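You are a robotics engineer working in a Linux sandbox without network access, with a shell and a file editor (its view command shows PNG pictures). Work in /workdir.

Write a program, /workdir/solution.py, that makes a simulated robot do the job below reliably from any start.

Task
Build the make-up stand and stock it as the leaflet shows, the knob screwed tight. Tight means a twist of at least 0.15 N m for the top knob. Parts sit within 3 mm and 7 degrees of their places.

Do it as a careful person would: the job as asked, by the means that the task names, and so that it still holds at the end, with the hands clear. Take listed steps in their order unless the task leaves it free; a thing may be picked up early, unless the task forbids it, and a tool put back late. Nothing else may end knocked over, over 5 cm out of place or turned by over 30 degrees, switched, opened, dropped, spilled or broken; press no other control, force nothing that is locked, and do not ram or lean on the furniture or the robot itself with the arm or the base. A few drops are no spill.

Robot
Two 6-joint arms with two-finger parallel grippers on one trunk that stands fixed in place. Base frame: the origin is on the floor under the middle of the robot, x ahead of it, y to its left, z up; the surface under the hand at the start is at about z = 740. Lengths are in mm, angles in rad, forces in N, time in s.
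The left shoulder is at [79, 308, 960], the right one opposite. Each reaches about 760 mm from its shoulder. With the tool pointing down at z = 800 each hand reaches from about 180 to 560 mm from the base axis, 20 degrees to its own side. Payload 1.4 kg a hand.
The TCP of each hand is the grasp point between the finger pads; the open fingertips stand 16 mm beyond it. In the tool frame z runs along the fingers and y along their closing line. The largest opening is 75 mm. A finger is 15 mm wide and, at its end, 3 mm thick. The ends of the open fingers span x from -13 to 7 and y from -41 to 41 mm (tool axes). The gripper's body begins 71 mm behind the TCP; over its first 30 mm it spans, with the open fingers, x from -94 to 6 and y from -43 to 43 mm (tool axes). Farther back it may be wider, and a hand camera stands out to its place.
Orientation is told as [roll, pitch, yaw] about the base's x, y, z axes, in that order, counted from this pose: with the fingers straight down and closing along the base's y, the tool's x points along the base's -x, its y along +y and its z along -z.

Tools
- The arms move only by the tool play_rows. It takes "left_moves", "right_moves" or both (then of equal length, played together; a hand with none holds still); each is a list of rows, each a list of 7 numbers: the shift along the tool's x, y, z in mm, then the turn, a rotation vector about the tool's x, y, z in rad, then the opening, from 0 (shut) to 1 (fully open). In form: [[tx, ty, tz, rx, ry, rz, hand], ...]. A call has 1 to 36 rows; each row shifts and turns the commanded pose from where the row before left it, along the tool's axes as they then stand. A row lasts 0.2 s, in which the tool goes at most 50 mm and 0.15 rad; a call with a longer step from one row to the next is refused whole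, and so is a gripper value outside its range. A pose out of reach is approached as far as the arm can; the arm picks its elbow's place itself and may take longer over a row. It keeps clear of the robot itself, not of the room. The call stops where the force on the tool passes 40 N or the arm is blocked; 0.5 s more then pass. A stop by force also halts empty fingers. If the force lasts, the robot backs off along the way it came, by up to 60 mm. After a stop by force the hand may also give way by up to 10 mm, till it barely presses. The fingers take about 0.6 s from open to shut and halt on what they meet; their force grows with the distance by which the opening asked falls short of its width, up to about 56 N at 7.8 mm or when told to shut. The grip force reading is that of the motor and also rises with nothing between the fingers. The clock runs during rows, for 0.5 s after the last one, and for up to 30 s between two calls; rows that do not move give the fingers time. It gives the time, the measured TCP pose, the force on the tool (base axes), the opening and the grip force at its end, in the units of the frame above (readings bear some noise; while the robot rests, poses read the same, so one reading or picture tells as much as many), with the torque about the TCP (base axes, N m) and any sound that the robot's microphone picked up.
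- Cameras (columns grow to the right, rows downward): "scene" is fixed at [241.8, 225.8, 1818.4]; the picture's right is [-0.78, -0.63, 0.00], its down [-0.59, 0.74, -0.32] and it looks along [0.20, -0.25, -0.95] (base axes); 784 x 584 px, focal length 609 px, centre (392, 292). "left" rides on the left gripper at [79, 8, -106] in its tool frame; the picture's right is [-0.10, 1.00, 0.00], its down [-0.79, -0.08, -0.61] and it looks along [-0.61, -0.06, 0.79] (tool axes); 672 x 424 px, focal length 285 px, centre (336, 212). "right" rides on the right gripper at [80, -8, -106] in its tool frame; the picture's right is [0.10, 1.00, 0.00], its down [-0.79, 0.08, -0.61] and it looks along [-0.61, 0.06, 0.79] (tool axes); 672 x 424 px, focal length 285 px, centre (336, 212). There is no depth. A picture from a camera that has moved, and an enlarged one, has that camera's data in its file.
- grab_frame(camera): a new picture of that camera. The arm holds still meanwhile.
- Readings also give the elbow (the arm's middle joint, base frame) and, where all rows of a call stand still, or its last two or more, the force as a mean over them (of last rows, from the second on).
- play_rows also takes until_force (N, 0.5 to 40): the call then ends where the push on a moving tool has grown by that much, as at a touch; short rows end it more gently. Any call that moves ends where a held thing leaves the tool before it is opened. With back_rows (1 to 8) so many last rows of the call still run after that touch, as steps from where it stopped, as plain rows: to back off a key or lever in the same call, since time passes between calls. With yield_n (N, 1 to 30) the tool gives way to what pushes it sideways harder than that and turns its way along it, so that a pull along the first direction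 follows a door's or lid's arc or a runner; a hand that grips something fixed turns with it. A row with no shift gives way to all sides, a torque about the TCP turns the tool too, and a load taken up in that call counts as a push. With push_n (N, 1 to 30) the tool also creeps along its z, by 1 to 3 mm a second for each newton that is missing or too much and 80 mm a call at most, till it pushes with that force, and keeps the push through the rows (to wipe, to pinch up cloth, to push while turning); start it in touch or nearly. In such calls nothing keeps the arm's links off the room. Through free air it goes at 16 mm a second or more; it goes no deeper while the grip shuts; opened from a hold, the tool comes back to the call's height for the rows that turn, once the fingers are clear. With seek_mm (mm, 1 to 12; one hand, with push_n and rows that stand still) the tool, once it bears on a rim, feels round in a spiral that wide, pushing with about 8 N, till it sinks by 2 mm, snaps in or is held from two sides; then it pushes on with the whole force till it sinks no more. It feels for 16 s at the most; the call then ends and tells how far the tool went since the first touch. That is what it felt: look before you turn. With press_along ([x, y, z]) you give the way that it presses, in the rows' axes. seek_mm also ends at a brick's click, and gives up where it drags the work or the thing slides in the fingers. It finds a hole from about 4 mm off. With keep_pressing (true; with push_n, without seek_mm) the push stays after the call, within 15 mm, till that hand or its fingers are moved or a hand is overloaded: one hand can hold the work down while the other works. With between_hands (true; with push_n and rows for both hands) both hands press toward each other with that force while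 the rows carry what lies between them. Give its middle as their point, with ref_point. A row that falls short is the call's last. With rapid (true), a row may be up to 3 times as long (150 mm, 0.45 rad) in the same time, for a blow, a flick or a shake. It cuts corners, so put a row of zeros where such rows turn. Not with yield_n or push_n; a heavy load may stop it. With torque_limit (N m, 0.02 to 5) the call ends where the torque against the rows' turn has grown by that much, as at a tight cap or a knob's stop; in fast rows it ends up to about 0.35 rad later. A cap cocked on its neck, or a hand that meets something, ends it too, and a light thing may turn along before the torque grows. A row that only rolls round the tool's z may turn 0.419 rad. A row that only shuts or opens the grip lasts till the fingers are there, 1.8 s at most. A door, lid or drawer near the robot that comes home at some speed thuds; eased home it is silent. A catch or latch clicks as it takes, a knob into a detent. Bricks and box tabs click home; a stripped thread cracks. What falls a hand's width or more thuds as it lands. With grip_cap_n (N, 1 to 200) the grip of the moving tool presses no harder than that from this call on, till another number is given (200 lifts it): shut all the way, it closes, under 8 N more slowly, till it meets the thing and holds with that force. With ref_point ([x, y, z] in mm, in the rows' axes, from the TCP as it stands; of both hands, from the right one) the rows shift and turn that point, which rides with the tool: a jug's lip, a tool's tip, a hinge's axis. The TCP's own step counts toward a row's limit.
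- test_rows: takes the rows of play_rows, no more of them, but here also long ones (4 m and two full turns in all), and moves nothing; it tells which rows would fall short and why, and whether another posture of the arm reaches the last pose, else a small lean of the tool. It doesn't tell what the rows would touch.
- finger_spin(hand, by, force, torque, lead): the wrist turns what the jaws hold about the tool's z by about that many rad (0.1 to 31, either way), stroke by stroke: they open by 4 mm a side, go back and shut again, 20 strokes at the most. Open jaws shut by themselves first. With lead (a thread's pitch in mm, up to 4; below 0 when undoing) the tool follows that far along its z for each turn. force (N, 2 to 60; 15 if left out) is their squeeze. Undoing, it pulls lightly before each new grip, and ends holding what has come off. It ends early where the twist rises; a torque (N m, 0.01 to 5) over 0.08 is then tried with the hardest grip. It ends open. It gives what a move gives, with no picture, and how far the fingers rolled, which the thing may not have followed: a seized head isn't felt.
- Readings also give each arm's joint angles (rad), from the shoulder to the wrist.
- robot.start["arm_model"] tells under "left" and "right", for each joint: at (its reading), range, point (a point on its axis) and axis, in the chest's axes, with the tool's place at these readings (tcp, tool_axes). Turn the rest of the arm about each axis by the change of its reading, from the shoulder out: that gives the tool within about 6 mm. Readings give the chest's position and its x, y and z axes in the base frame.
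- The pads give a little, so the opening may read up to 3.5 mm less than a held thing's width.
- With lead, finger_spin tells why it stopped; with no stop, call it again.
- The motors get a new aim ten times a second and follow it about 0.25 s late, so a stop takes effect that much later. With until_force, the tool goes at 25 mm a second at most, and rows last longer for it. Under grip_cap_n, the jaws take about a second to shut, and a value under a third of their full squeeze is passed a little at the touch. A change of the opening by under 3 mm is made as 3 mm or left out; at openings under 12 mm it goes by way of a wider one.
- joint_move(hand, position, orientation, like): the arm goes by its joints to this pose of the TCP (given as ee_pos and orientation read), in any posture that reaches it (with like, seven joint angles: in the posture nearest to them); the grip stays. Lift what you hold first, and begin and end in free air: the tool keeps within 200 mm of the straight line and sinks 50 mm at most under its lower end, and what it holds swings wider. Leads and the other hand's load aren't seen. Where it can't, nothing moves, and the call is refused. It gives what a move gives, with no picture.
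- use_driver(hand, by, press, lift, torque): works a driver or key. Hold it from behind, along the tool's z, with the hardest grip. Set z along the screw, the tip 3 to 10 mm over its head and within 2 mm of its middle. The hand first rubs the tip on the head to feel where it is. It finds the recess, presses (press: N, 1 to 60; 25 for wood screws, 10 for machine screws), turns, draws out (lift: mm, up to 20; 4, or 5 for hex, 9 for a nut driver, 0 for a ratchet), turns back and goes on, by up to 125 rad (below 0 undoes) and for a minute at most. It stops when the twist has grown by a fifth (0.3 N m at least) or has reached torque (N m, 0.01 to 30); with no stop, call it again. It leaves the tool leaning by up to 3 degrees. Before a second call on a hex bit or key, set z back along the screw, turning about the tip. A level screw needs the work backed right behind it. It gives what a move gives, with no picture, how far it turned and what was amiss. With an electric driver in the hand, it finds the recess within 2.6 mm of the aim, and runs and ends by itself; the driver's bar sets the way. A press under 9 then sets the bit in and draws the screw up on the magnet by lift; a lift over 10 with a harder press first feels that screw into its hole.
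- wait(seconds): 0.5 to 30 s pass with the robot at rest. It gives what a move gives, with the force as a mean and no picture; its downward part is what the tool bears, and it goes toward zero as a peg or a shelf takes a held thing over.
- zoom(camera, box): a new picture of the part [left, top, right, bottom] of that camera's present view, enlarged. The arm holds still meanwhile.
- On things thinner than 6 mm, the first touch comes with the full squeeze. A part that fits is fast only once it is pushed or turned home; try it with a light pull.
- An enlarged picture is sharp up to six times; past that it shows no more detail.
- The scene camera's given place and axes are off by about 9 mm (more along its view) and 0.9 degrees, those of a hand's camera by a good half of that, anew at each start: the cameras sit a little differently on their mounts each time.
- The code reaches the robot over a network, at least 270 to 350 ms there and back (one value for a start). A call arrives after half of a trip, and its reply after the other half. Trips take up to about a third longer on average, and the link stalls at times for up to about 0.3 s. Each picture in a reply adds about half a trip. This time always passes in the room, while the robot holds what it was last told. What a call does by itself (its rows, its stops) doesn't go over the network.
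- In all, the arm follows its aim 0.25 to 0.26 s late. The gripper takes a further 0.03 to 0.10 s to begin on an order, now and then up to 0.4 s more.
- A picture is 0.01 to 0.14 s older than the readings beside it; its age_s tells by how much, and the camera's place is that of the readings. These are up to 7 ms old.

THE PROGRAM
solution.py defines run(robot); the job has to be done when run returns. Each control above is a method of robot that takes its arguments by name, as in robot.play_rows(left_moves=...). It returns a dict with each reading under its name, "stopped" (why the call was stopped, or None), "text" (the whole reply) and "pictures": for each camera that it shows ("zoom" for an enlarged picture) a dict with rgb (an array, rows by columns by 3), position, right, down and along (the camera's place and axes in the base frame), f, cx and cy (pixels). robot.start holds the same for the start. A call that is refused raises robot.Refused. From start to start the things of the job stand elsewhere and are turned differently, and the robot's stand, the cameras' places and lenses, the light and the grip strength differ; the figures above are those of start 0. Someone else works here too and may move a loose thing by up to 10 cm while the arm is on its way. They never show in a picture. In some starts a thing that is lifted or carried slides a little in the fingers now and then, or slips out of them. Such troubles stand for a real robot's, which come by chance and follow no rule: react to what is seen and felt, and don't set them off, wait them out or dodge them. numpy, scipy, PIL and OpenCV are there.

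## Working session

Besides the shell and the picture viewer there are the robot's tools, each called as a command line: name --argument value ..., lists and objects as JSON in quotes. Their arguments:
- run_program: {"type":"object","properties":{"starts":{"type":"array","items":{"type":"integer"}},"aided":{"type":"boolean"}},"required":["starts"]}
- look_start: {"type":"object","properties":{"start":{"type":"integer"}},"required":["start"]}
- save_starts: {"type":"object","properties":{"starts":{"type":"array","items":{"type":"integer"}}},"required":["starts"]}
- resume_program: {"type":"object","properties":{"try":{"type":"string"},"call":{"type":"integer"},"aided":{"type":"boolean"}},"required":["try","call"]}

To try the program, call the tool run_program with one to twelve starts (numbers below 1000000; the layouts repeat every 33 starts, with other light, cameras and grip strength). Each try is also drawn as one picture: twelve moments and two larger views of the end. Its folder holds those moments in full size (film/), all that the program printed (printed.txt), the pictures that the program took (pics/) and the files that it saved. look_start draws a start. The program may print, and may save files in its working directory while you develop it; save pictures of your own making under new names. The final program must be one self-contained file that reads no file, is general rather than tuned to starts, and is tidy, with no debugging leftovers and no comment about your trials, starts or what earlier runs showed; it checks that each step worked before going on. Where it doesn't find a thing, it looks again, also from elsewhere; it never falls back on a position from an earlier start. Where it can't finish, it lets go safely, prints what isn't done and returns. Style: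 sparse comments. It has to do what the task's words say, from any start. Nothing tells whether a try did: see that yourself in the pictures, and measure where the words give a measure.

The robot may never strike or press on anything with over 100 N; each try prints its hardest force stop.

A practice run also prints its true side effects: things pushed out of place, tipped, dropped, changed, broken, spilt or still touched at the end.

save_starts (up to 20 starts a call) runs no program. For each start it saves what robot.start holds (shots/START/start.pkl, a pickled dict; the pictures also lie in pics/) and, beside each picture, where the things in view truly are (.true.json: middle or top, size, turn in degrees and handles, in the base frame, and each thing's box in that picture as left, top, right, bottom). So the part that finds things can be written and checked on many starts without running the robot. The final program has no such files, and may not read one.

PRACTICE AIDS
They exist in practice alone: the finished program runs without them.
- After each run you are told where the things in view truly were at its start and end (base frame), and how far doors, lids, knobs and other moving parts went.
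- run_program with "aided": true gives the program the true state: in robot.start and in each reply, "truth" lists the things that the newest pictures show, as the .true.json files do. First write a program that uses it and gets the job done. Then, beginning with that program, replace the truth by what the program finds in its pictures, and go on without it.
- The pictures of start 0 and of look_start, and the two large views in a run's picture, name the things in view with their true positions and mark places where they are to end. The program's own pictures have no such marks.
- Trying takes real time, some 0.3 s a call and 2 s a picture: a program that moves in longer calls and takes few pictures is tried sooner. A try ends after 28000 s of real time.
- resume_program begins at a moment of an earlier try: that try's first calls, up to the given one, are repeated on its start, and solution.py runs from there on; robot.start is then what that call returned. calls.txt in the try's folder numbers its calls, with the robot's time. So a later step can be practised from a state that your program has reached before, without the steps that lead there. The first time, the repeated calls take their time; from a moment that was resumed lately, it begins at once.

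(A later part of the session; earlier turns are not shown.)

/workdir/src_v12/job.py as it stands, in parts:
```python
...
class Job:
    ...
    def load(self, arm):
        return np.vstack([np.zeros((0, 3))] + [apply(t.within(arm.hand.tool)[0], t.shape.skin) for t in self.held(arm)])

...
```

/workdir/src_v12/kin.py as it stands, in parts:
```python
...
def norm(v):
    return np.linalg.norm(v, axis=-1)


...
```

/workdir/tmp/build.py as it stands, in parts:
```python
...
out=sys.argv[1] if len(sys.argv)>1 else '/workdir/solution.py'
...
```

View /workdir/tmp/m.png

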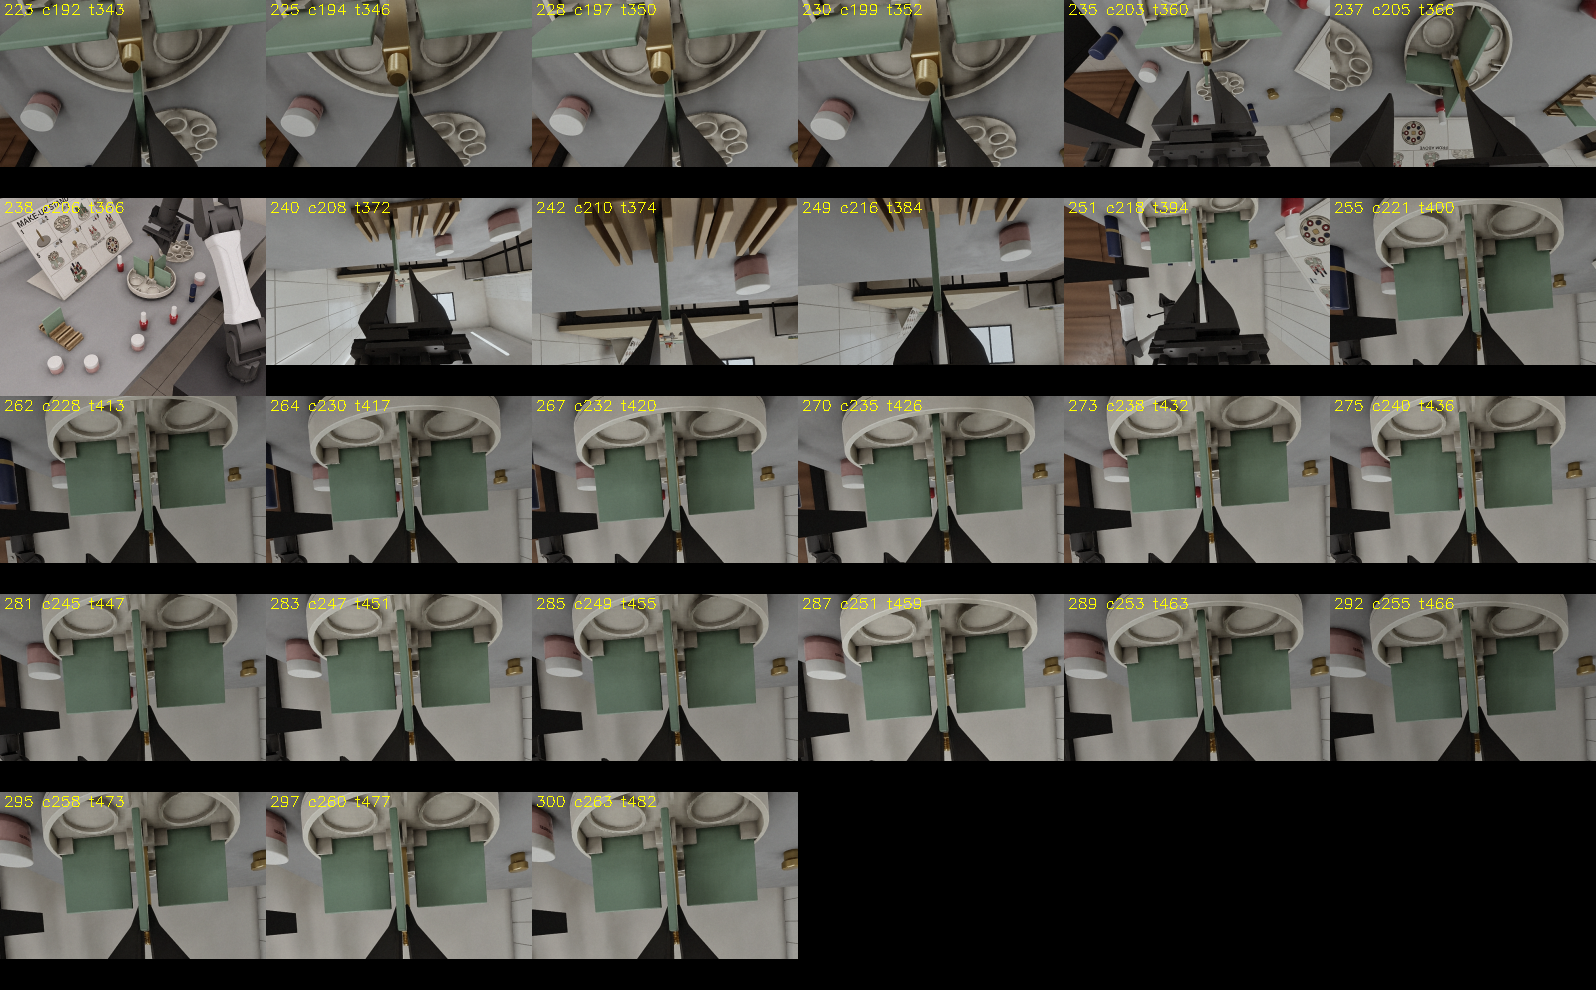

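```bash
cd /workdir && python - <<'E'
import cv2,numpy as np,glob,json
d='runs/048_start307/film/'
ims=[cv2.imread(d+f) for f in ('09_397s.png','10_491s.png')]
print(ims[0].shape)
ims=[cv2.resize(i,(800,800*i.shape[0]//i.shape[1])) for i in ims]
cv2.imwrite('tmp/m.png',np.hstack(ims))
from kin import *
for f in sorted(glob.glob('runs/048_start307/pics/*.json'),key=lambda f:int(f.split('/')[-1].split('_')[0])):
    n=int(f.split('/')[-1].split('_')[0])
    if 238<n<345:
        j=json.load(open(f));print(n,np.round(j['position'],1),np.round(j['along'],3),round(j['f']))
E
sed -n 206,262p runs/048_start307/calls.txt | awk '{printf "%s:%s:%s ", $1,$2,substr($4,1,4)}'
```

```text
(400, 640, 3)
206:366.3:zoom 207:371.4:play 208:371.7:grab 209:373.9:play 210:374.2:zoom 211:376.7:play 212:378.7:play 213:381.1:play 214:382.3:play 215:384.1:play 216:384.5:zoom 217:393.5:play 218:393.9:grab 219:396.9:play 220:399.3:play 221:399.7:zoom 222:402.2:play 223:404.3:play 224:406.4:play 225:408.4:play 226:410.5:play 227:412.6:play 228:413.0:zoom 229:416.6:play 230:416.9:zoom 231:420.0:play 232:420.4:zoom 233:423.7:play 234:425.4:play 235:425.8:zoom 236:429.7:play 237:431.8:play 238:432.1:zoom 239:436.0:play 240:436.4:zoom 241:440.2:play 242:442.4:play 243:444.4:play 244:446.6:play 245:447.0:zoom 246:450.8:play 247:451.2:zoom 248:454.9:play 249:455.3:zoom 250:458.6:play 251:459.0:zoom 252:462.4:play 253:462.7:zoom 254:466.1:play 255:466.5:zoom 256:470.2:play 257:472.3:play 258:472.6:zoom 259:476.7:play 260:477.0:zoom 261:479.6:play 262:481.6:play Traceback (most recent call last):
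  File "<stdin>", line 7, in <module>
ModuleNotFoundError: No module named 'kin'
```

View /workdir/tmp/m.png

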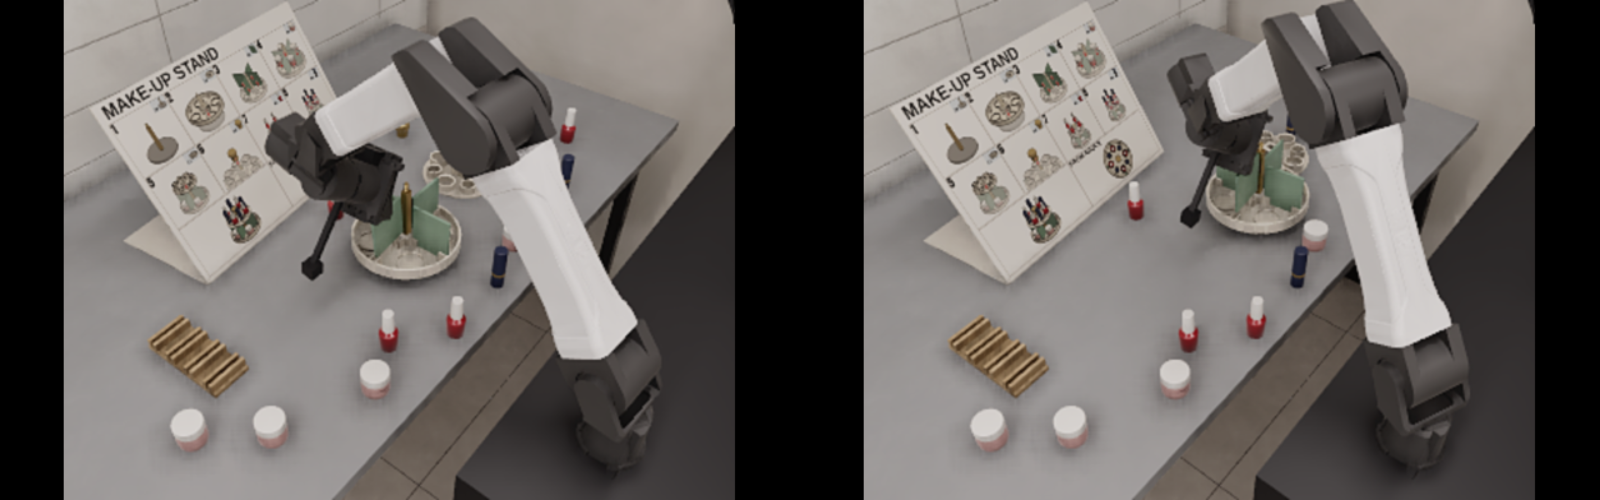

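```bash
cd /workdir && cat > tmp/w1.py <<'E'
import sys,glob,json,os,numpy as np
# runs of many hand pictures with nearly the same view: where the camera drifted
for run in sys.argv[1:]:
    P=[]
    for f in sorted(glob.glob(f'runs/{run}/pics/*.json'),key=lambda f:int(os.path.basename(f).split('_')[0])):
        j=json.load(open(f));P.append((int(os.path.basename(f).split('_')[0]),np.array(j['position']),np.array(j['along'])))
    i=0
    while i<len(P):
        k=i
        while k+1<len(P) and np.linalg.norm(P[k+1][1]-P[k][1])<45 and P[k+1][2]@P[k][2]>.97: k+=1
        if k-i>=13 and P[i][1][2]<1500: print(run,'pics',P[i][0],P[k][0],'n',k-i+1,'from',P[i+1][1].round(),'drift',(P[k][1]-P[i+1][1]).round(),'look',P[i][2].round(2))
        i=k+1
E
python tmp/w1.py $(cd runs; ls -d 048_* 044_*); grep -n "TIPPED\|HOVER =" src/*.py; grep -n -B2 -A26 "^def edge_on" src/shapes.py; grep -n -A22 "^def seats" src/plan.py
```

```text
044_start20 pics 213 269 n 19 from [443.  -8. 904.] drift [22. 36.  9.] look [-0.14 -0.88 -0.46]
044_start20 pics 469 527 n 25 from [404. -30. 903.] drift [-1. -1. -5.] look [ 0.55 -0.37 -0.75]
044_start20 pics 779 880 n 14 from [ 498. -117.  987.] drift [-4.  1. -8.] look [-0.41  0.66 -0.62]
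044_start22 pics 131 186 n 23 from [368.  55. 904.] drift [-0. -2. -9.] look [ 0.92 -0.05 -0.39]
044_start22 pics 190 233 n 18 from [490. 282. 899.] drift [  7.   1. -13.] look [ 0.08  0.88 -0.46]
044_start22 pics 589 694 n 17 from [390. -19. 961.] drift [-2.  0. -9.] look [ 0.73  0.5  -0.45]
044_start27 pics 102 139 n 15 from [423.  38. 948.] drift [ -6.  24. -90.] look [ 0.29 -0.9  -0.34]
044_start27 pics 479 586 n 16 from [ 467. -129.  975.] drift [-0.  2. -6.] look [-0.3   0.75 -0.58]
048_start218 pics 87 134 n 18 from [376.  81. 979.] drift [-12.   1. -76.] look [ 0.72 -0.32 -0.62]
048_start225 pics 90 129 n 15 from [421.  39. 946.] drift [-10.  24. -88.] look [ 0.28 -0.9  -0.33]
048_start225 pics 226 315 n 36 from [510. 163. 894.] drift [  4.  -3. -16.] look [ 0.39 -0.82 -0.41]
048_start225 pics 359 445 n 34 from [511. 162. 899.] drift [  3.  -3. -19.] look [ 0.4  -0.82 -0.42]
048_start225 pics 719 824 n 16 from [ 467. -129.  976.] drift [-7.  1. -9.] look [-0.31  0.75 -0.58]
048_start301 pics 48 100 n 16 from [419.  30. 945.] drift [ -8.  24. -81.] look [ 0.3  -0.9  -0.32]
048_start301 pics 239 289 n 20 from [412. 350. 895.] drift [ 5. -0. -6.] look [ 0.89 -0.05 -0.44]
048_start301 pics 562 681 n 18 from [376. -38. 963.] drift [  3.   1. -12.] look [ 0.81  0.38 -0.46]
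048_start302 pics 474 588 n 17 from [434.  13. 937.] drift [-1.  1. -6.] look [ 0.66  0.67 -0.34]
048_start304 pics 40 95 n 20 from [351.   9. 976.] drift [  1.   6. -86.] look [ 0.84 -0.3  -0.46]
048_start304 pics 501 598 n 17 from [ 299.  -25. 1014.] drift [ 33. -17. -44.] look [ 0.72  0.43 -0.55]
048_start305 pics 365 469 n 14 from [362. -29. 981.] drift [ 4.  3. -6.] look [ 0.56  0.54 -0.62]
048_start306 pics 542 656 n 19 from [355. -10. 994.] drift [ 13.   4. -40.] look [ 0.82  0.33 -0.46]
048_start307 pics 41 83 n 15 from [362.  61. 985.] drift [-12.   4. -78.] look [ 0.72 -0.39 -0.57]
048_start307 pics 131 174 n 16 from [440. 111. 927.] drift [  1.   2. -18.] look [ 0.8  -0.11 -0.59]
048_start307 pics 251 329 n 27 from [504. 274. 844.] drift [ -18. -152.   11.] look [-0.08 -0.99  0.09]
048_start308 pics 360 465 n 14 from [ 490. -132.  981.] drift [-6.  6. -7.] look [-0.39  0.69 -0.61]
048_start309 pics 445 557 n 16 from [399.  -1. 969.] drift [ -2.   2. -13.] look [ 0.63  0.59 -0.51]
048_start32 pics 152 269 n 46 from [ 382. -286.  839.] drift [ -3.   7. -15.] look [0.02 1.   0.05]
048_start32 pics 607 712 n 16 from [353. -18. 978.] drift [-0. -1. -6.] look [ 0.58  0.53 -0.62]
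src/job.py:22:        self.bias = TIPPED if seat.tipped else pose()
src/plan.py:13:HOVER = 15.0
src/plan.py:15:TIPPED = pose(ry(7 * DEG), (-1.9, 0, 4.2))
src/plan.py:233:            entry = seat.pose() @ TIPPED @ turns(thing.shape) @ grasp.T
110-
111-@lru_cache
112:def edge_on(x, z, ends_only=False):
113-    """A panel seen from the corner at the signs x and z. Only its short edges tell its length; the nearest one shines."""
114-    s = panel()
115-    s.corners = s.corners[(np.abs(s.corners[:, 4]) < 0.5) & (not ends_only)]
116-    s.ink("mint")
117-    for a, b in ((x, -z), (-x, z)):
118-        s.line((34.55 * a, -2, 38 + 38 * b), (34.55 * a, 2, 38 + 38 * b), (a, 0, 0), 10, b * UP, 1)
119-    s.ink("light", -1)
120-    s.line((34.55 * x, -2, 38 + 37.45 * z), (34.55 * x, 2, 38 + 37.45 * z), z * UP, 11)
121-    return s
122-
123-
124-RACK_SLOTS = [pose(None, (0, 38 * (k - 1.5), 8)) for k in range(4)]
125-
126-
127-@lru_cache
128-def rack(full=(), ends=()):
129-    """With panels in the full slots. The given ends of the rails show against the table."""
130-    s = Shape("gold", period=np.pi, soft=0.6)
131-    s.block(4 * UP, (29.8, 70, 4), 0.5)
132-    for y in (slot[1, 3] + side * 6.1 for slot in RACK_SLOTS for side in (-1, 1)):
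133-        s.box((0, y, 11), (30, 2.7, 11))
134-        s.ink("light")
135-        for out in (-1, 1):
136-            s.line((-30, y + 2.7 * out, 22), (30, y + 2.7 * out, 22), (0, out, 0), 6)
137-        s.ink("gold")
138-        for x in ends:
90:def seats(world, kind):
91-    def four(parent, radius, first, mouth):
92-        return [Seat(world.one(parent), pose(rz(first + k * QUARTER)) @ pose(None, (radius, 0, 4)), mouth, kind == "panel")
93-                for k in range(4)]
94-
95-    if kind in ("large tier", "small tier", "knob"):
96-        z = {"large tier": 14, "small tier": 94, "knob": 120}[kind]
97-        return [Seat(world.one("base"), pose(None, z * UP), 132 - z)]
98-    return four(*{"panel": ("large tier", 48.5, 0, 16.5), "jar": ("large tier", 56, QUARTER / 2, 5),
99-                  "varnish": ("small tier", 53, 0, 13.5), "lipstick": ("small tier", 53, QUARTER / 2, 13.5)}[kind])
100-
101-
102-def on_side(thing, slope=None):
103-    """The pose in which a thing lies on the table, or touches it at a given slope."""
104-    R = ry(slope or (78 * DEG if thing.kind == "knob" else QUARTER)) @ rz(QUARTER * (thing.kind == "panel"))
105-    return pose(R, (-thing.shape.bounds[1] / 2, 0, -(thing.shape.points @ R[2]).min()))
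106-
107-
108-def turns(shape):
109-    """The turns after which a shape is the same."""
110-    T = pose(rz(np.arange(0, 2 * np.pi - 0.01, shape.period or 12 * DEG)))
111-    return np.vstack([T, T @ pose(rx(np.pi), 76 * UP)]) if shape is SHAPES["panel"] else T
112-
```

```bash
cd /workdir && python - <<'E'
import cv2,numpy as np,glob,os
def pics(run,a,b,n):
    fs=sorted((int(os.path.basename(f).split('_')[0]),f) for f in glob.glob(f'runs/{run}/pics/*.png'))
    fs=[x for x in fs if a<=x[0]<=b];idx=np.linspace(0,len(fs)-1,n).round().astype(int);out=[]
    for i in idx:
        im=cv2.resize(cv2.imread(fs[i][1]),(400,252),interpolation=cv2.INTER_AREA);cv2.putText(im,f'{run[9:]}:{fs[i][0]}',(3,14),0,.5,(0,255,255),1);out.append(im)
    return np.hstack(out)
cv2.imwrite('tmp/m.png',np.vstack([pics('048_start225',232,315,4),pics('048_start32',156,200,4),pics('048_start32',205,269,4),pics('048_start301',242,289,4)]))
E
sed -n 215,262p src/plan.py
```

```text
        q, score = self.reach(name, stations) if name else (None, np.zeros(len(T)))
        clear = np.where(score > -np.inf, ROOMY, 0.0)
        for k, S in enumerate(stations):
            ok, opening = clear > 1.5, gap if k < 4 else width
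            if ok.any():
                room = self.room(name, q[k, ok], opening, skip) if name and k == 0 else self.hand_room(S[ok], opening, skip)
                clear[ok] = np.minimum(clear[ok], room)
        return np.where(clear > 1.5, score - 14 / np.maximum(clear, 1.5), -np.inf)

    def picks(self, thing, name, grasp):
        T = thing.pose() @ turns(thing.shape) @ grasp.T
        return T, self.rate(name, T, (LIFT,), grasp.width + 2 * grasp.spare, grasp.width, [thing])

    def places(self, thing, name, grasp, seat, skip=()):
        T = seat.pose() @ seat.rest @ turns(thing.shape) @ grasp.T
        lifts = np.r_[np.arange(12, seat.mouth + 6, 25), seat.mouth + HOVER]
        score = self.rate(name, T, lifts, grasp.width + grasp.spare, grasp.width, [thing, *skip])
        if seat.tipped:
            entry = seat.pose() @ TIPPED @ turns(thing.shape) @ grasp.T
            score = np.minimum(score, self.rate(name, entry, lifts, grasp.width, grasp.width, [thing, *skip])) - 3
        if thing.kind == "knob" and seat.parent:
            score = np.min([np.roll(score, k) for k in range(len(FIRST_TURN) + 1)], 0) - 4
        if seat.parent and not self.daring:
            score[(T @ self.world.hands["left"].eye.T)[:, 2, 3] < seat.pose()[2, 3]] = -np.inf  # the camera has to see into it
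        return T, score

    def opening(self, T, thing, grasp):
        """How far the fingers can open to let go at T."""
        stations = backed(T, np.array([0, 14, 30.0]))
        gaps = [min(round(grasp.width + k * grasp.spare), 75) for k in (1, 1.5, 2, 3)]
        return max(gaps, key=lambda gap: min((gap - grasp.width) / 2, self.hand_room(stations, gap, [thing]).min() + 1.5))

    def sweep(self, knob, name, grasp):
        """The headings, in clockwise order, through which a hand can turn the knob on its stud."""
        place = knob.pose()[:3, 3]
        out = place - shoulder(name)
        angles = np.arctan2(out[1], out[0]) + np.arange(100, -101, -5) * DEG
        T = pose(rz(angles), place) @ grasp.T
        q, margin = solve(name, np.array([T, backed(T, SHORT_BACK)]))
        ok = np.r_[False, (margin.min(0) > 0.1) & (self.room(name, q[0], grasp.width + 24, [knob]) > 7), False]
        return max((angles[a:b] for a, b in np.flatnonzero(np.diff(ok)).reshape(-1, 2)), key=len, default=angles[:0])

    def options(self, things):
        """For each hand and grasp, the things that it can take, with the best score and pose."""
        found = {}
        for thing in things:
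            for name in SIDE:
                for k, grasp in enumerate(grasps(thing.kind) if thing.astray() else GRASPS[thing.kind]):
```

View /workdir/tmp/m.png

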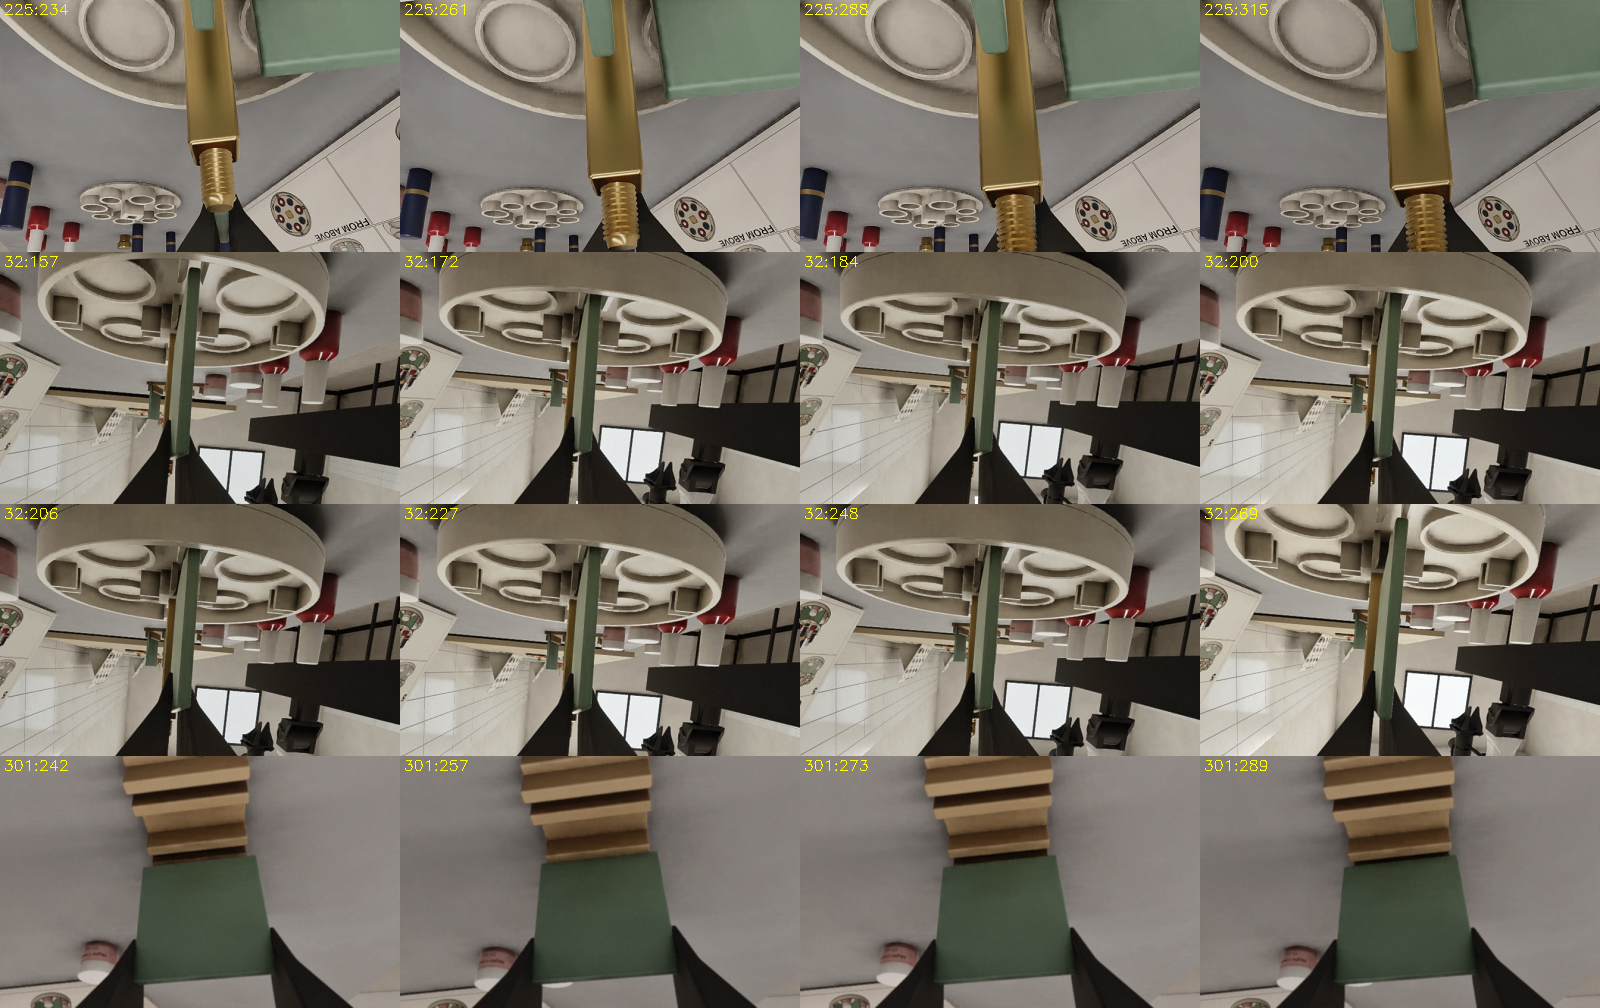

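```bash
cd /workdir && cat > tmp/w2.py <<'E'
import sys,glob,json,os,numpy as np
for run in sys.argv[1:]:
    P=[]
    for f in sorted(glob.glob(f'runs/{run}/pics/*.json'),key=lambda f:int(os.path.basename(f).split('_')[0])):
        j=json.load(open(f));P.append((int(os.path.basename(f).split('_')[0]),np.array(j['position']),np.array(j['along'])))
    i=0;out=[]
    while i<len(P):
        k=i
        while k+1<len(P) and np.linalg.norm(P[k+1][1]-P[k][1])<55 and P[k+1][2]@P[k][2]>.97: k+=1
        if k-i>=4 and P[i][1][2]<1500 and P[i][2][2]>-.25 and P[k][1][2]<900: out.append(f'{P[i][0]}-{P[k][0]} n{k-i+1} z{P[k][1][2]:.0f} l{P[i][2][2]:.2f} at {P[k][1][0]:.0f},{P[k][1][1]:.0f}')
        i=k+1
    print(run,' | '.join(out))
E
python tmp/w2.py $(cd runs; ls -d 048_* 044_*); sed -n 1,88p src/plan.py
```

```text
044_start20 143-161 n7 z829 l0.21 at 476,-239 | 419-436 n7 z821 l-0.09 at 556,134 | 671-684 n6 z857 l-0.06 at 272,-193
044_start21 
044_start22 
044_start23 
044_start24 
044_start25 
044_start26 
044_start27 153-174 n9 z884 l-0.09 at 540,160 | 300-310 n5 z824 l-0.03 at 503,330 | 345-356 n5 z848 l-0.23 at 276,152 | 404-415 n5 z820 l-0.04 at 474,194
044_start28 
044_start29 
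044_start30 
044_start31 
048_start218 199-221 n8 z859 l0.05 at 444,-276 | 385-395 n5 z852 l-0.07 at 287,-198
048_start225 143-163 n7 z883 l-0.07 at 556,162 | 593-608 n6 z850 l-0.23 at 317,173
048_start301 115-131 n6 z882 l-0.06 at 548,160 | 366-382 n6 z852 l-0.17 at 584,196 | 419-430 n5 z830 l-0.04 at 328,164
048_start302 277-287 n5 z846 l-0.17 at 383,-37 | 339-348 n5 z827 l-0.07 at 418,307 | 382-395 n6 z814 l-0.02 at 427,317
048_start303 266-279 n6 z848 l-0.13 at 283,251 | 293-304 n5 z846 l-0.18 at 288,-58
048_start304 331-341 n5 z832 l-0.01 at 335,-105 | 353-364 n5 z846 l-0.19 at 336,204
048_start305 216-228 n5 z824 l-0.06 at 532,-148 | 291-302 n5 z849 l-0.16 at 260,180
048_start306 
048_start307 251-329 n27 z855 l0.09 at 486,122 | 333-347 n6 z862 l-0.24 at 527,317
048_start308 290-300 n5 z852 l-0.13 at 289,-205
048_start309 277-287 n5 z843 l-0.17 at 361,241 | 339-349 n5 z830 l-0.11 at 336,-65
048_start32 88-109 n9 z824 l0.04 at 380,-292 | 113-129 n6 z851 l0.03 at 353,121 | 152-269 n46 z824 l0.05 at 378,-279 | 273-296 n9 z833 l0.10 at 346,136
from contextlib import contextmanager

from world import *

# T is the tool's pose in the thing's frame; the fingers open by spare on each side, and by half of it to let go.
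Grasp = namedtuple("Grasp", "T width spare merit")
Move = namedtuple("Move", "score thing seat hand grasp pick")

ROOMY = 40.0
BACK = 50.0
SHORT_BACK = 36.0
LIFT = 28.0
HOVER = 15.0
EASY = 24.0
TIPPED = pose(ry(7 * DEG), (-1.9, 0, 4.2))
FIRST_TURN = np.array([-12, -24, -36, -48]) * DEG


class Seat:
    """A place at T in the parent, or on the table. A thing enters from mouth above it, maybe tipped, and ends at rest in it."""

    def __init__(self, parent, T, mouth, tipped=False, rest=np.eye(4)):
        self.parent, self.T, self.mouth, self.tipped, self.rest = parent, T, mouth, tipped, rest

    def pose(self):
        return self.parent.pose() @ self.T if self.parent else self.T


def leaning(at, width, spare, leans, yaw=0.0, merit=0.0, short=0.0):
    return [Grasp(backed(pose(tool_axes(yaw, lean * DEG), at), short), width, spare, merit - (lean / 25) ** 2) for lean in leans]


def round_grasps(z, width, spare, tip):
    """The last ones hold with the fingertips alone, to reach farthest."""
    return (leaning(z * UP, width, spare, (0, 15, 25, 34, 42, 49))
            + leaning(tip * UP, width, spare, (50, 54, 57), merit=-5, short=9)
            + leaning(tip * UP, width, spare, (60, 64, 68), merit=-9, short=9))


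def lying_grasps(at, width, spare, depth, leans, yaw=0.0):
    """For a thing on its side; the fingertips go down by depth past its middle."""
    shorts = [max(16 + (4.6 * abs(np.cos(lean * DEG)) - depth) / abs(np.sin(lean * DEG)), 0) for lean in leans]
    return [leaning(at, width, spare, [lean], yaw, short=short)[0]._replace(merit=-5) for lean, short in zip(leans, shorts)]


def tipped_grasps(head, foot, length, depth):
    """By the head, to stand a round thing up or turn it; by the foot, if it is upside down; and from end to end."""
    ends = [backed(pose(np.array([[0, 0, 1], [s, 0, 0], [0, s, 0]]), length / 2 * UP), short)
            for s in (-1, 1) for short in (max(20.6 - 1.41 * depth, 0), 11)]
    return (lying_grasps(head[0] * UP, head[1], 7, depth, (-42, -48, -55, -70, -90, 50, 56, 63, 90, 110, 126, 138))
            + [g._replace(merit=-5) for g in leaning(foot[0] * UP, foot[1], 7, (-123, -131, -140, 140, 152), short=9)]
            + [Grasp(T, length, min((75 - length) / 2, 7), -9) for T in ends])


def backed(T, way):
    return T @ pose(None, np.multiply.outer(way, -UP))


GRASPS = {
    "jar": round_grasps(33, 39, 7, 31),
    "varnish": round_grasps(57, 16.4, 8, 55),
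    "lipstick": round_grasps(60, 20, 8, 56),
    "knob": round_grasps(28, 28, 7, 25),
    "small tier": leaning(23.5 * UP, 28, 6, (0, 15, 25, 35, 42, 48))
    + [g for a in (-30, 30) for g in leaning(23.5 * UP, 38, 5, (40, 48), a * DEG, -12)],
    "large tier": [g for a in (-21 * DEG, 21 * DEG) for side in (-1, 1)
                   for g in leaning(rz(a) @ (86, 0, 23), 4, 6, (0, 15, 25, 33, 40), a + side * QUARTER)],
    "panel": [g for x in (-14, 0, 14) for g in leaning((x, 0, 63), 5, 7, (0, 15, 22, 28, 34, 40, 50), merit=-abs(x) / 20)]
    + leaning(66 * UP, 69, 3, (15, 25, 33, 40, 47), QUARTER),
    "base": leaning(111 * UP, 12, 6, (10, 22, 32, 42)),
}

# More grasps, for things that have fallen.
RESCUES = {
    "jar": tipped_grasps((31, 39), (7, 38.6), 38, 15),
    "varnish": tipped_grasps((55, 16.4), (10, 26.6), 68, 10),
    "lipstick": tipped_grasps((57, 20), (12, 20), 72, 7.5),
    "knob": tipped_grasps((24, 28), (5, 21.4), 30, 11),
    "panel": lying_grasps(66 * UP, 69, 3, 1.9, (-40, -47, -54, -70, -90, 50, 56, 63, 90), QUARTER)
    + leaning(66 * UP, 69, 3, (-30, -15, 0), QUARTER, -3)
    + [g._replace(merit=-5) for x, leans in ((-22, (35, 55, 63)), (0, (-35, -18)), (22, (-35, -52, -60)))
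       for g in leaning((x, 0, 63), 5, 7, leans)],
}


def grasps(kind):
    return GRASPS[kind] + RESCUES.get(kind, [])
```

```bash
cd /workdir && sed -n 262,470p src/plan.py
```

```text
                for k, grasp in enumerate(grasps(thing.kind) if thing.astray() else GRASPS[thing.kind]):
                    T, score = self.picks(thing, name, grasp)
                    merit = grasp.merit - 5 * sum(m.thing is thing and m.hand == name and m.grasp is grasp for m in self.failed)
                    if score.max() > -np.inf:
                        found.setdefault((name, k), []).append((thing, score.max() + merit, T[score.argmax()]))
        return found

    def moves(self, options, free):
        """The best pairing of things with seats, as far as it can be done now."""
        best = {}
        for (name, k), takes in options.items():
            grasp = grasps(takes[0][0].kind)[k]
            for n, seat in enumerate(free):
                ease = self.places(takes[0][0], name, grasp, seat)[1].max()
                for thing, score, T in takes:
                    if score + ease > best.get((thing, n), (-np.inf,))[0]:
                        best[thing, n] = Move(score + ease, thing, seat, name, grasp, T)
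        return max(([best[pair] for pair in way] for way in pairings(best, len(free))),
                   key=lambda moves: sum(worth_of(m.score) for m in moves))

    def best_move(self, options, places):
        return max((m for place in places for m in self.moves(options, [place])), key=lambda m: m.score, default=None)

    def mark_ground(self):
        """The table is known to reach as far as the middles of the things on it; their sides may overhang."""
        self.ground = cv2.convexHull(np.float32([t.middle()[:2] for t in self.world.things if t.kind != "leaflet"]))

    def spots(self, inset, step):
        grid = np.mgrid[260:700:step, -520:521:step, TABLE:TABLE + 1].reshape(3, -1).T
        return grid[[cv2.pointPolygonTest(self.ground, (x, y), True) > inset for x, y, _ in grid]]

    def openness(self, pts, skip):
        """How far points on the table are from the things, on the level."""
        room = [t.shape.distance(apply(inv(t.pose()), pts + 9 * UP)) if t.kind in ("leaflet", "rack", "panel") or t.astray()
                else norm((pts - t.middle())[:, :2]) - t.shape.bounds[0] for t in self.world.things if t not in skip and not t.lost]
        return np.min(room, 0)

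    def stand_parts(self):
        return [t for t in self.world.things if t.rides(self.world.one("base"))]

    def stand_places(self, headings):
        """Poses to which the stand can be carried on the level, turned by these angles."""
        W, parts = self.world.one("base").pose(), self.stand_parts()
        here = W[:3, 3]
        need = min(self.openness(here[None], parts)[0] - 1, max(t.shape.bounds[0] for t in parts) + 14)
        spots = [here] + [p for p in self.spots(42, 25) if 20 < norm(p - here) < 190 and abs(p[1]) < 130
                          and self.openness(np.linspace(here, p, 8), parts).min() > need
                          and self.openness(p[None], parts)[0] > 100]
        return np.array([pose(rz(heading(W) + a), p) for p in spots for a in headings])

    def carry_stand(self, goals, helps, tries):
        """A move by the post, while that is bare, to the first of the goals that helps."""
        base, parts = self.world.one("base"), self.stand_parts()
        handles = [(name, grasp, T, score + grasp.merit) for name in SIDE for grasp in GRASPS["base"]
                   for T, score in zip(*self.picks(base, name, grasp)) if score > -np.inf]
        for goal in goals:
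            if self.world.one("small tier").seat or not tries:
                return None
            steps = glide(base.T, goal, 6) @ inv(base.T)
            rated = [(score + self.reach(name, raised(steps @ T, 15)[::-1, None])[1][0], name, grasp, T)
                     for name, grasp, T, score in handles]
            score, name, grasp, T = max(rated, key=lambda r: r[0], default=(-np.inf,) * 4)
            if score > 20 and self.room(name, solve(name, steps @ T)[0], 24, parts).min() > 10:
                tries -= 1
                with supposing([base], T=goal):
                    if helps():
                        return Move(score, base, Seat(None, goal, 0), name, grasp, T)

    def stand_move(self, options, free, least):
        """A shift and turn of the stand after which most of the things can be put in."""
        if self.world.one("small tier").seat or not options:
            return None
        W, goals, worth = self.world.one("base").pose(), self.stand_places(np.arange(-90, 91, 15) * DEG), {}
        loose = [t for t in self.world.things if t not in self.stand_parts()]
        for (name, k), takes in options.items():
            for n, seat in enumerate(free):
                T, score = self.places(takes[0][0], None, grasps(takes[0][0].kind)[k], seat, loose)
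                ok = score > -np.inf
                if ok.any():
                    T = (goals @ inv(W))[:, None] @ T[ok][::1 + ok.sum() // 8]
                    ease = self.reach(name, np.array([T, raised(T, seat.mouth + HOVER + 12)]))[1].max(1) + score.max()
                    for thing, take, _ in takes:
                        worth[thing, n] = np.maximum(worth.get((thing, n), 0), worth_of(ease + take))
        value = np.max([sum((worth[pair] for pair in way), np.zeros(len(goals))) for way in pairings(worth, len(free))], 0)
        shift, turn = norm(goals[:, :3, 3] - W[:3, 3]), np.abs(wrap(heading(goals) - heading(W)))
        value -= shift / 80 + turn + norm(goals[:, :2, 3] - (400, 0)) / 25
        return self.carry_stand([goals[g] for g in np.argsort(-value) if value[g] >= 30],
                                lambda: any(m.score > least for m in self.moves(options, free)), 9)

    def stops(self, thing):
        """Free places where a thing can stand for a while."""
        if thing.kind == "panel":
            rack = self.world.one("rack")
            return [Seat(rack, slot, 14) for k, slot in enumerate(RACK_SLOTS) if k not in self.world.racked()]
        spots = self.spots(0.6 * thing.shape.bounds[0] + 12, 30)
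        clear = self.openness(spots, [thing]) - thing.shape.bounds[0]
        found = []
        for name in SIDE:
            far = norm((spots - shoulder(name))[:, :2])
            ranks = np.argsort(np.abs(far - 440) + np.abs(spots[:, 1]) / 2 - 2 * np.minimum(clear, 60))
            found += [Seat(None, pose(rz(heading(thing.pose())), spots[k]), 0) for k in ranks[clear[ranks] > 18][:8]]
        return found

    def beds(self, thing):
        """Free places, well apart, where a thing can lie on its side, turned every way. One that is upside down topples there."""
        rest = on_side(thing, 108 * DEG * (tilt(thing.pose()) > 150 * DEG and thing.kind != "panel"))
        spots, found = self.spots(40, 30), []
        clear = self.openness(spots, [thing])
        for name in SIDE:
            out = spots - shoulder(name)
            rank = np.where(clear > thing.size() + 20, np.abs(norm(out[:, :2]) - 350) - np.minimum(clear, 130), np.inf)
            for _ in range(5):
                if np.isfinite(rank).any():
                    k = rank.argmin()
                    rank[norm(spots - spots[k]) < 65] = np.inf
                    headings = np.arctan2(out[k, 1], out[k, 0]) + np.arange(8) * QUARTER / 2
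                    found += [Seat(None, pose(rz(a), spots[k]), 0, rest=rest) for a in headings]
        return found

    def relay(self, options, rating, least):
        """Puts a thing down where the rating of its options is higher than least."""
        best = None
        for thing in {t: 0 for takes in options.values() for t, _, _ in takes}:
            mine = {key: [take for take in takes if take[0] is thing] for key, takes in options.items()}
            for stop in self.stops(thing):
                for there in self.moves({key: takes for key, takes in mine.items() if takes}, [stop]):
                    with supposing([thing], parent=stop.parent, T=stop.T):
                        onward = rating(self.options([thing]))
                    if onward > least:
                        best, least = there, onward + 1
            if best:
                return best

    def serving(self, thing, places):
        """The hands and grasps with which a thing can be put down at one of these places."""
        return {(name, k) for name in SIDE for k, grasp in enumerate(grasps(thing.kind))
                if any(self.places(thing, name, grasp, place)[1].max() > -np.inf for place in places)}

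    def rescue(self, thing, free):
        """The next move for a fallen thing: into a seat, else upright to a stop, else one that leads there."""
        options, stops = self.options([thing]), self.stops(thing)
        stops = stops[::1 + len(stops) // 6]
        seated, stood = self.best_move(options, free), self.best_move(options, stops)
        if seated or stood:
            return seated if not stood or seated and seated.score > stood.score - 6 else stood
        move = self.stand_move(options, free, -np.inf)
        if move or thing.kind not in RESCUES:
            return move
        useful, beds = self.serving(thing, stops + free), {}
        for bed in self.beds(thing):
            with supposing([thing], parent=None, T=bed.T @ on_side(thing)):
                beds[bed] = {key: takes[0][1] for key, takes in self.options([thing]).items()}
        for _ in range(3):
            onward = {bed: max(scores[key] for key in useful & set(scores)) for bed, scores in beds.items() if useful & set(scores)}
            moves = [move for bed in onward for move in self.moves(options, [bed])]
            if moves:
                return max(moves, key=lambda m: m.score + onward[m.seat])
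            useful |= self.serving(thing, onward)
        return self.unblock(thing, lambda: useful & set(self.options([thing])))

    def small_things(self):
        """Those that stand loose on the table."""
        return [t for t in self.world.things if t.kind in RESCUES and not (t.parent or t.lost or t.astray())]

    def set_aside(self, thing, helps):
        """A move to a stop at which a thing is no longer in the way."""
        def good(stop):
            with supposing([thing], T=stop.T):
                return helps()

        return self.best_move(self.options([thing]), list(filter(good, self.stops(thing))))

    def stand_aside(self, thing, helps):
        """A short move of the stand away from a thing."""
        if helps():
            return None
        goals, here = self.stand_places([0.0])[1:, :3, 3], self.world.one("base").T
        rank = norm(goals - here[:3, 3]) / 2 + norm(goals[:, :2] - (400, 0)) / 2 - np.minimum(norm(goals - thing.middle()), 260)
        return self.carry_stand(pose(rz(heading(here)), goals[np.argsort(rank)]), helps, 30)

    def unblock(self, thing, takable):
        """A move that takes away a neighbour which keeps the hands from a thing."""
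        def takable_without(others):
            with supposing(others, lost=True):
                return takable()

        near = sorted((t for t in self.small_things() if t is not thing), key=lambda t: norm(t.middle() - thing.middle()))[:6]
        last = next((k for k in range(len(near)) if takable_without(near[:k + 1])), None)
        if last is None:
            return self.stand_aside(thing, lambda: takable_without(near))
        return self.set_aside(near[last], lambda: takable_without(near[:last])) or self.stand_aside(thing, takable)

    def make_room(self, tier, seat):
        """Before the large tier, things under its rim are set aside; before the small one, the stand must leave all in reach."""
        def beyond_rim():
            return norm((thing.middle() - seat.pose()[:3, 3])[:2]) - tier.shape.bounds[0] - thing.shape.bounds[0]

        def takable():
            with supposing([tier], parent=seat.parent, T=seat.T), supposing(set(self.small_things()) - {thing}, lost=True):
                return any(takes[0][1] > 0 for takes in self.options([thing]).values())

        for thing in self.small_things():
            if tier.kind == "large tier":
                move = beyond_rim() < 1.5 and self.set_aside(thing, lambda: beyond_rim() > 40)
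            else:
                move = self.stand_aside(thing, takable)
            if move:
                return move
```

```bash
cd /workdir && sed -n 470,545p src/plan.py; sed -n 112,214p src/plan.py | grep -n "def " ; cat tmp/s5.py; cat tmp/stub.py
```

```text
    def next_move(self, things, free):
        """The move to make next: into a seat if that is easy, else one that makes it so."""
        def seating(options):
            return max((m.score for m in self.moves(options, free)), default=-np.inf)

        def by_faces(options):
            return max((takes[0][1] for (_, k), takes in options.items() if grasps("panel")[k].width < 60), default=-np.inf)

        # Other things that have fallen are stood up before a tier goes on, while the stand can still be moved out of the way.
        early = [t for t in self.world.things if "tier" in things[0].kind and t.kind in RESCUES and not t.lost]
        for move in (self.rescue(thing, free if thing in things else []) for thing in things + early if thing.astray()):
            if move:
                return move
        things = [thing for thing in things if not thing.astray()]
        if not things:
            return None
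        move = "tier" in things[0].kind and self.make_room(things[0], free[0])
        if move:
            return move
        options = self.options(things)
        if not options:
            return next(filter(None, (self.unblock(thing, lambda: self.options([thing])) for thing in things)), None)
        moves = self.moves(options, free)
        easy = [m for m in moves if m.score > EASY]
        if easy:
            return min(easy, key=lambda m: m.score)
        best = max(moves, key=lambda m: m.score, default=None)
        least = best.score + 4 if best else -np.inf
        move = self.stand_move(options, free, least)
        if things[0].kind == "panel":
            return move or best or self.relay(options, by_faces, by_faces(options) + 1)
        return move or self.relay(options, seating, least) or best

    def cost(self, name, q, gap, skip, load, floor):
        clear = self.room(name, q, gap, skip, load)
        if clear.min() < floor:
            return np.inf
        T = forward(name, q)[-1]
        lowest = apply(T, np.vstack([16 * UP, load]))[..., 2].min(1)
        risk = (np.maximum(ROOMY - clear, 0) / (np.maximum(clear, 0) + 4)) ** 2 + np.clip((TABLE + 90 - lowest) / 20, 0, 1.5)
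        return travel(T) @ (1 + risk[1:])

    def route(self, name, q0, q1, gap, skip, load):
        """Postures from q0 to q1: straight to a high point, by the joints to another, and straight down; or None."""
        for corners in DETOURS:
            way = self.route_over(name, q0, q1, gap, skip, load, corners)
            if way is not None:
                return way

    def route_over(self, name, q0, q1, gap, skip, load, corners):
        ends = self.room(name, np.array([q0, q1]), gap, skip, load)
        legs = []
        for q, room in zip((q0, q1), ends):
            T = forward(name, q)[-1]
            legs.append([(0.0, q[None])])
            for rise, shift in corners:
                bends = [np.zeros(3), rise * UP, rz(-SIDE[name] * q[0]) @ shift]
                lines = [np.linspace(a, b, int(np.ceil(norm(b - a) / 12)) + 1)[1:] for a, b in zip(bends, bends[1:])]
                leg, margin = solve(name, pose(None, np.vstack([bends[0]] + lines)) @ T)
                if margin[1:].min() > min(0.02, margin[0]):
                    legs[-1].append((self.cost(name, leg, gap, skip, load, min(4.0, room - 1)), leg))
        pairs = [(c0 + c1, travel(forward(name, between(a[-1], b[-1], 0.2))[-1]).sum(), a, b)
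                 for c0, a in legs[0] for c1, b in legs[1] if c0 + c1 < np.inf]
        best, way = np.inf, None
        for both, length, a, b in sorted(pairs, key=lambda p: p[0] + p[1]):
            if both + length >= best:
                break
            total = both + self.cost(name, between(a[-1], b[-1], 0.04), gap, skip, load, min(6.0, ends.min() - 1))
            if total < best:
                best, way = total, np.vstack([a[:-1], between(a[-1], b[-1]), b[-2::-1][:len(b) - 1]])
        return way
3:def between(q0, q1, step=0.03):
7:def glide(A, B, count):
13:def travel(T):
31:def worth_of(score):
35:def pairings(worth, seat_count):
43:def supposing(things, **values):
58:    def __init__(self, world):
61:    def trunk_room(self, pts, radii):
66:    def reach(self, name, stations):
73:    def gaps(self, pts, radii, skip):
87:    def hand_room(self, T, gap, skip, load=None):
91:    def room(self, name, q, gap, skip=(), load=None):
99:    def rate(self, name, T, lifts, gap, width, skip):
from sim import *
def whole(M,verbose=True):
    w,p=make(M);o=[];bad=False
    for kind in ORDER:
        free=seats(w,kind);todo=w.all(kind);oo=[]
        while todo:
            for p.daring in(0,10,20):
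                m=p.next_move(todo,free) if len(oo)<14 else None
                if m: break
            if p.daring: oo.append('!')
            if m and not any(m.seat is f for f in free):
                m.thing.parent,m.thing.T=m.seat.parent,m.seat.T
                oo.append(f"S{m.seat.T[0,3]:.0f},{m.seat.T[1,3]:.0f}" if m.thing.kind=='base' else f"R{m.thing.kind[0]}");continue
            if m: th,seat=m.thing,m.seat;oo.append(f"{m.score:.0f}")
            else: th,seat=todo[0],free[0];oo.append(('X' if p.options([th]) else 'P')+str(th.middle()[:2]));bad=True
            th.reset(seat.parent,seat.T,np.zeros(6));th.seat=seat;todo.remove(th);free=[f for f in free if f is not seat]
        if kind=='knob':
            n=max(len(p.sweep(w.one('knob'),n,g)) for n in SIDE for g in GRASPS['knob']);oo.append(f'sw{n}');bad|=n<8
        o.append(' '.join(oo))
    return bad,' | '.join(o)
GOOD=[0,1,2,5,8,9,11,14,15,18,19,3,4,6,10,16]
def random_layout(seed):
    g=np.random.default_rng(seed);big=('leaflet','base','large tier','small tier','rack')
    M=[];s=GOOD[g.integers(len(GOOD))];d=g.normal(0,12,2)
    for m in LAY[s]:
        if m[0] in big and all(m[0]!=x[0] for x in M): M.append((m[0],m[1]+d[0],m[2]+d[1],m[3]+(g.uniform(0,6) if 'tier' in m[0] or m[0]=='base' else g.normal(0,.1))))
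    w,p=make(M);b=w.one('base').T[:2,3];pool={}
    for L in GOOD:
        o=[m for m in LAY[L] if m[0]=='base'][0]
        for m in LAY[L]: pool.setdefault(m[0],[]).append((m[1]-o[1],m[2]-o[2]))
    for kind in('jar','varnish','lipstick','knob'):
        for _ in range(COUNTS[kind]):
            while 1:
                xy=b+pool[kind][g.integers(len(pool[kind]))]+g.normal(0,25,2);P=np.r_[xy,TABLE]
                if xy[0]>b[0]-165 and min(norm((P-shoulder(n))[:2]) for n in SIDE)<712 and p.openness(P[None],[])[0]>SHAPES[kind].bounds[0]+24: break
            M.append((kind,*xy,0.));w.things.append(Thing(w.filter,kind,None,pose(None,P),np.zeros(6)))
    return s,M
if __name__=='__main__' and sys.argv[1]=='r':
    for seed in range(int(sys.argv[2]),int(sys.argv[3])):
        t=time.time();s,M=random_layout(seed);print(seed,f'L{s}',*whole(M),'%.0fs'%(time.time()-t),flush=True)
elif __name__=='__main__':
    for s in map(int,sys.argv[1:]):
        t=time.time();print(s,*whole(LAY[s]),'%.0fs'%(time.time()-t),flush=True)
import sys;sys.path.insert(0,'/workdir/src')
from rig import *
def body(j):
    j.build();j.finish()
def run(robot): start(robot,body)
```

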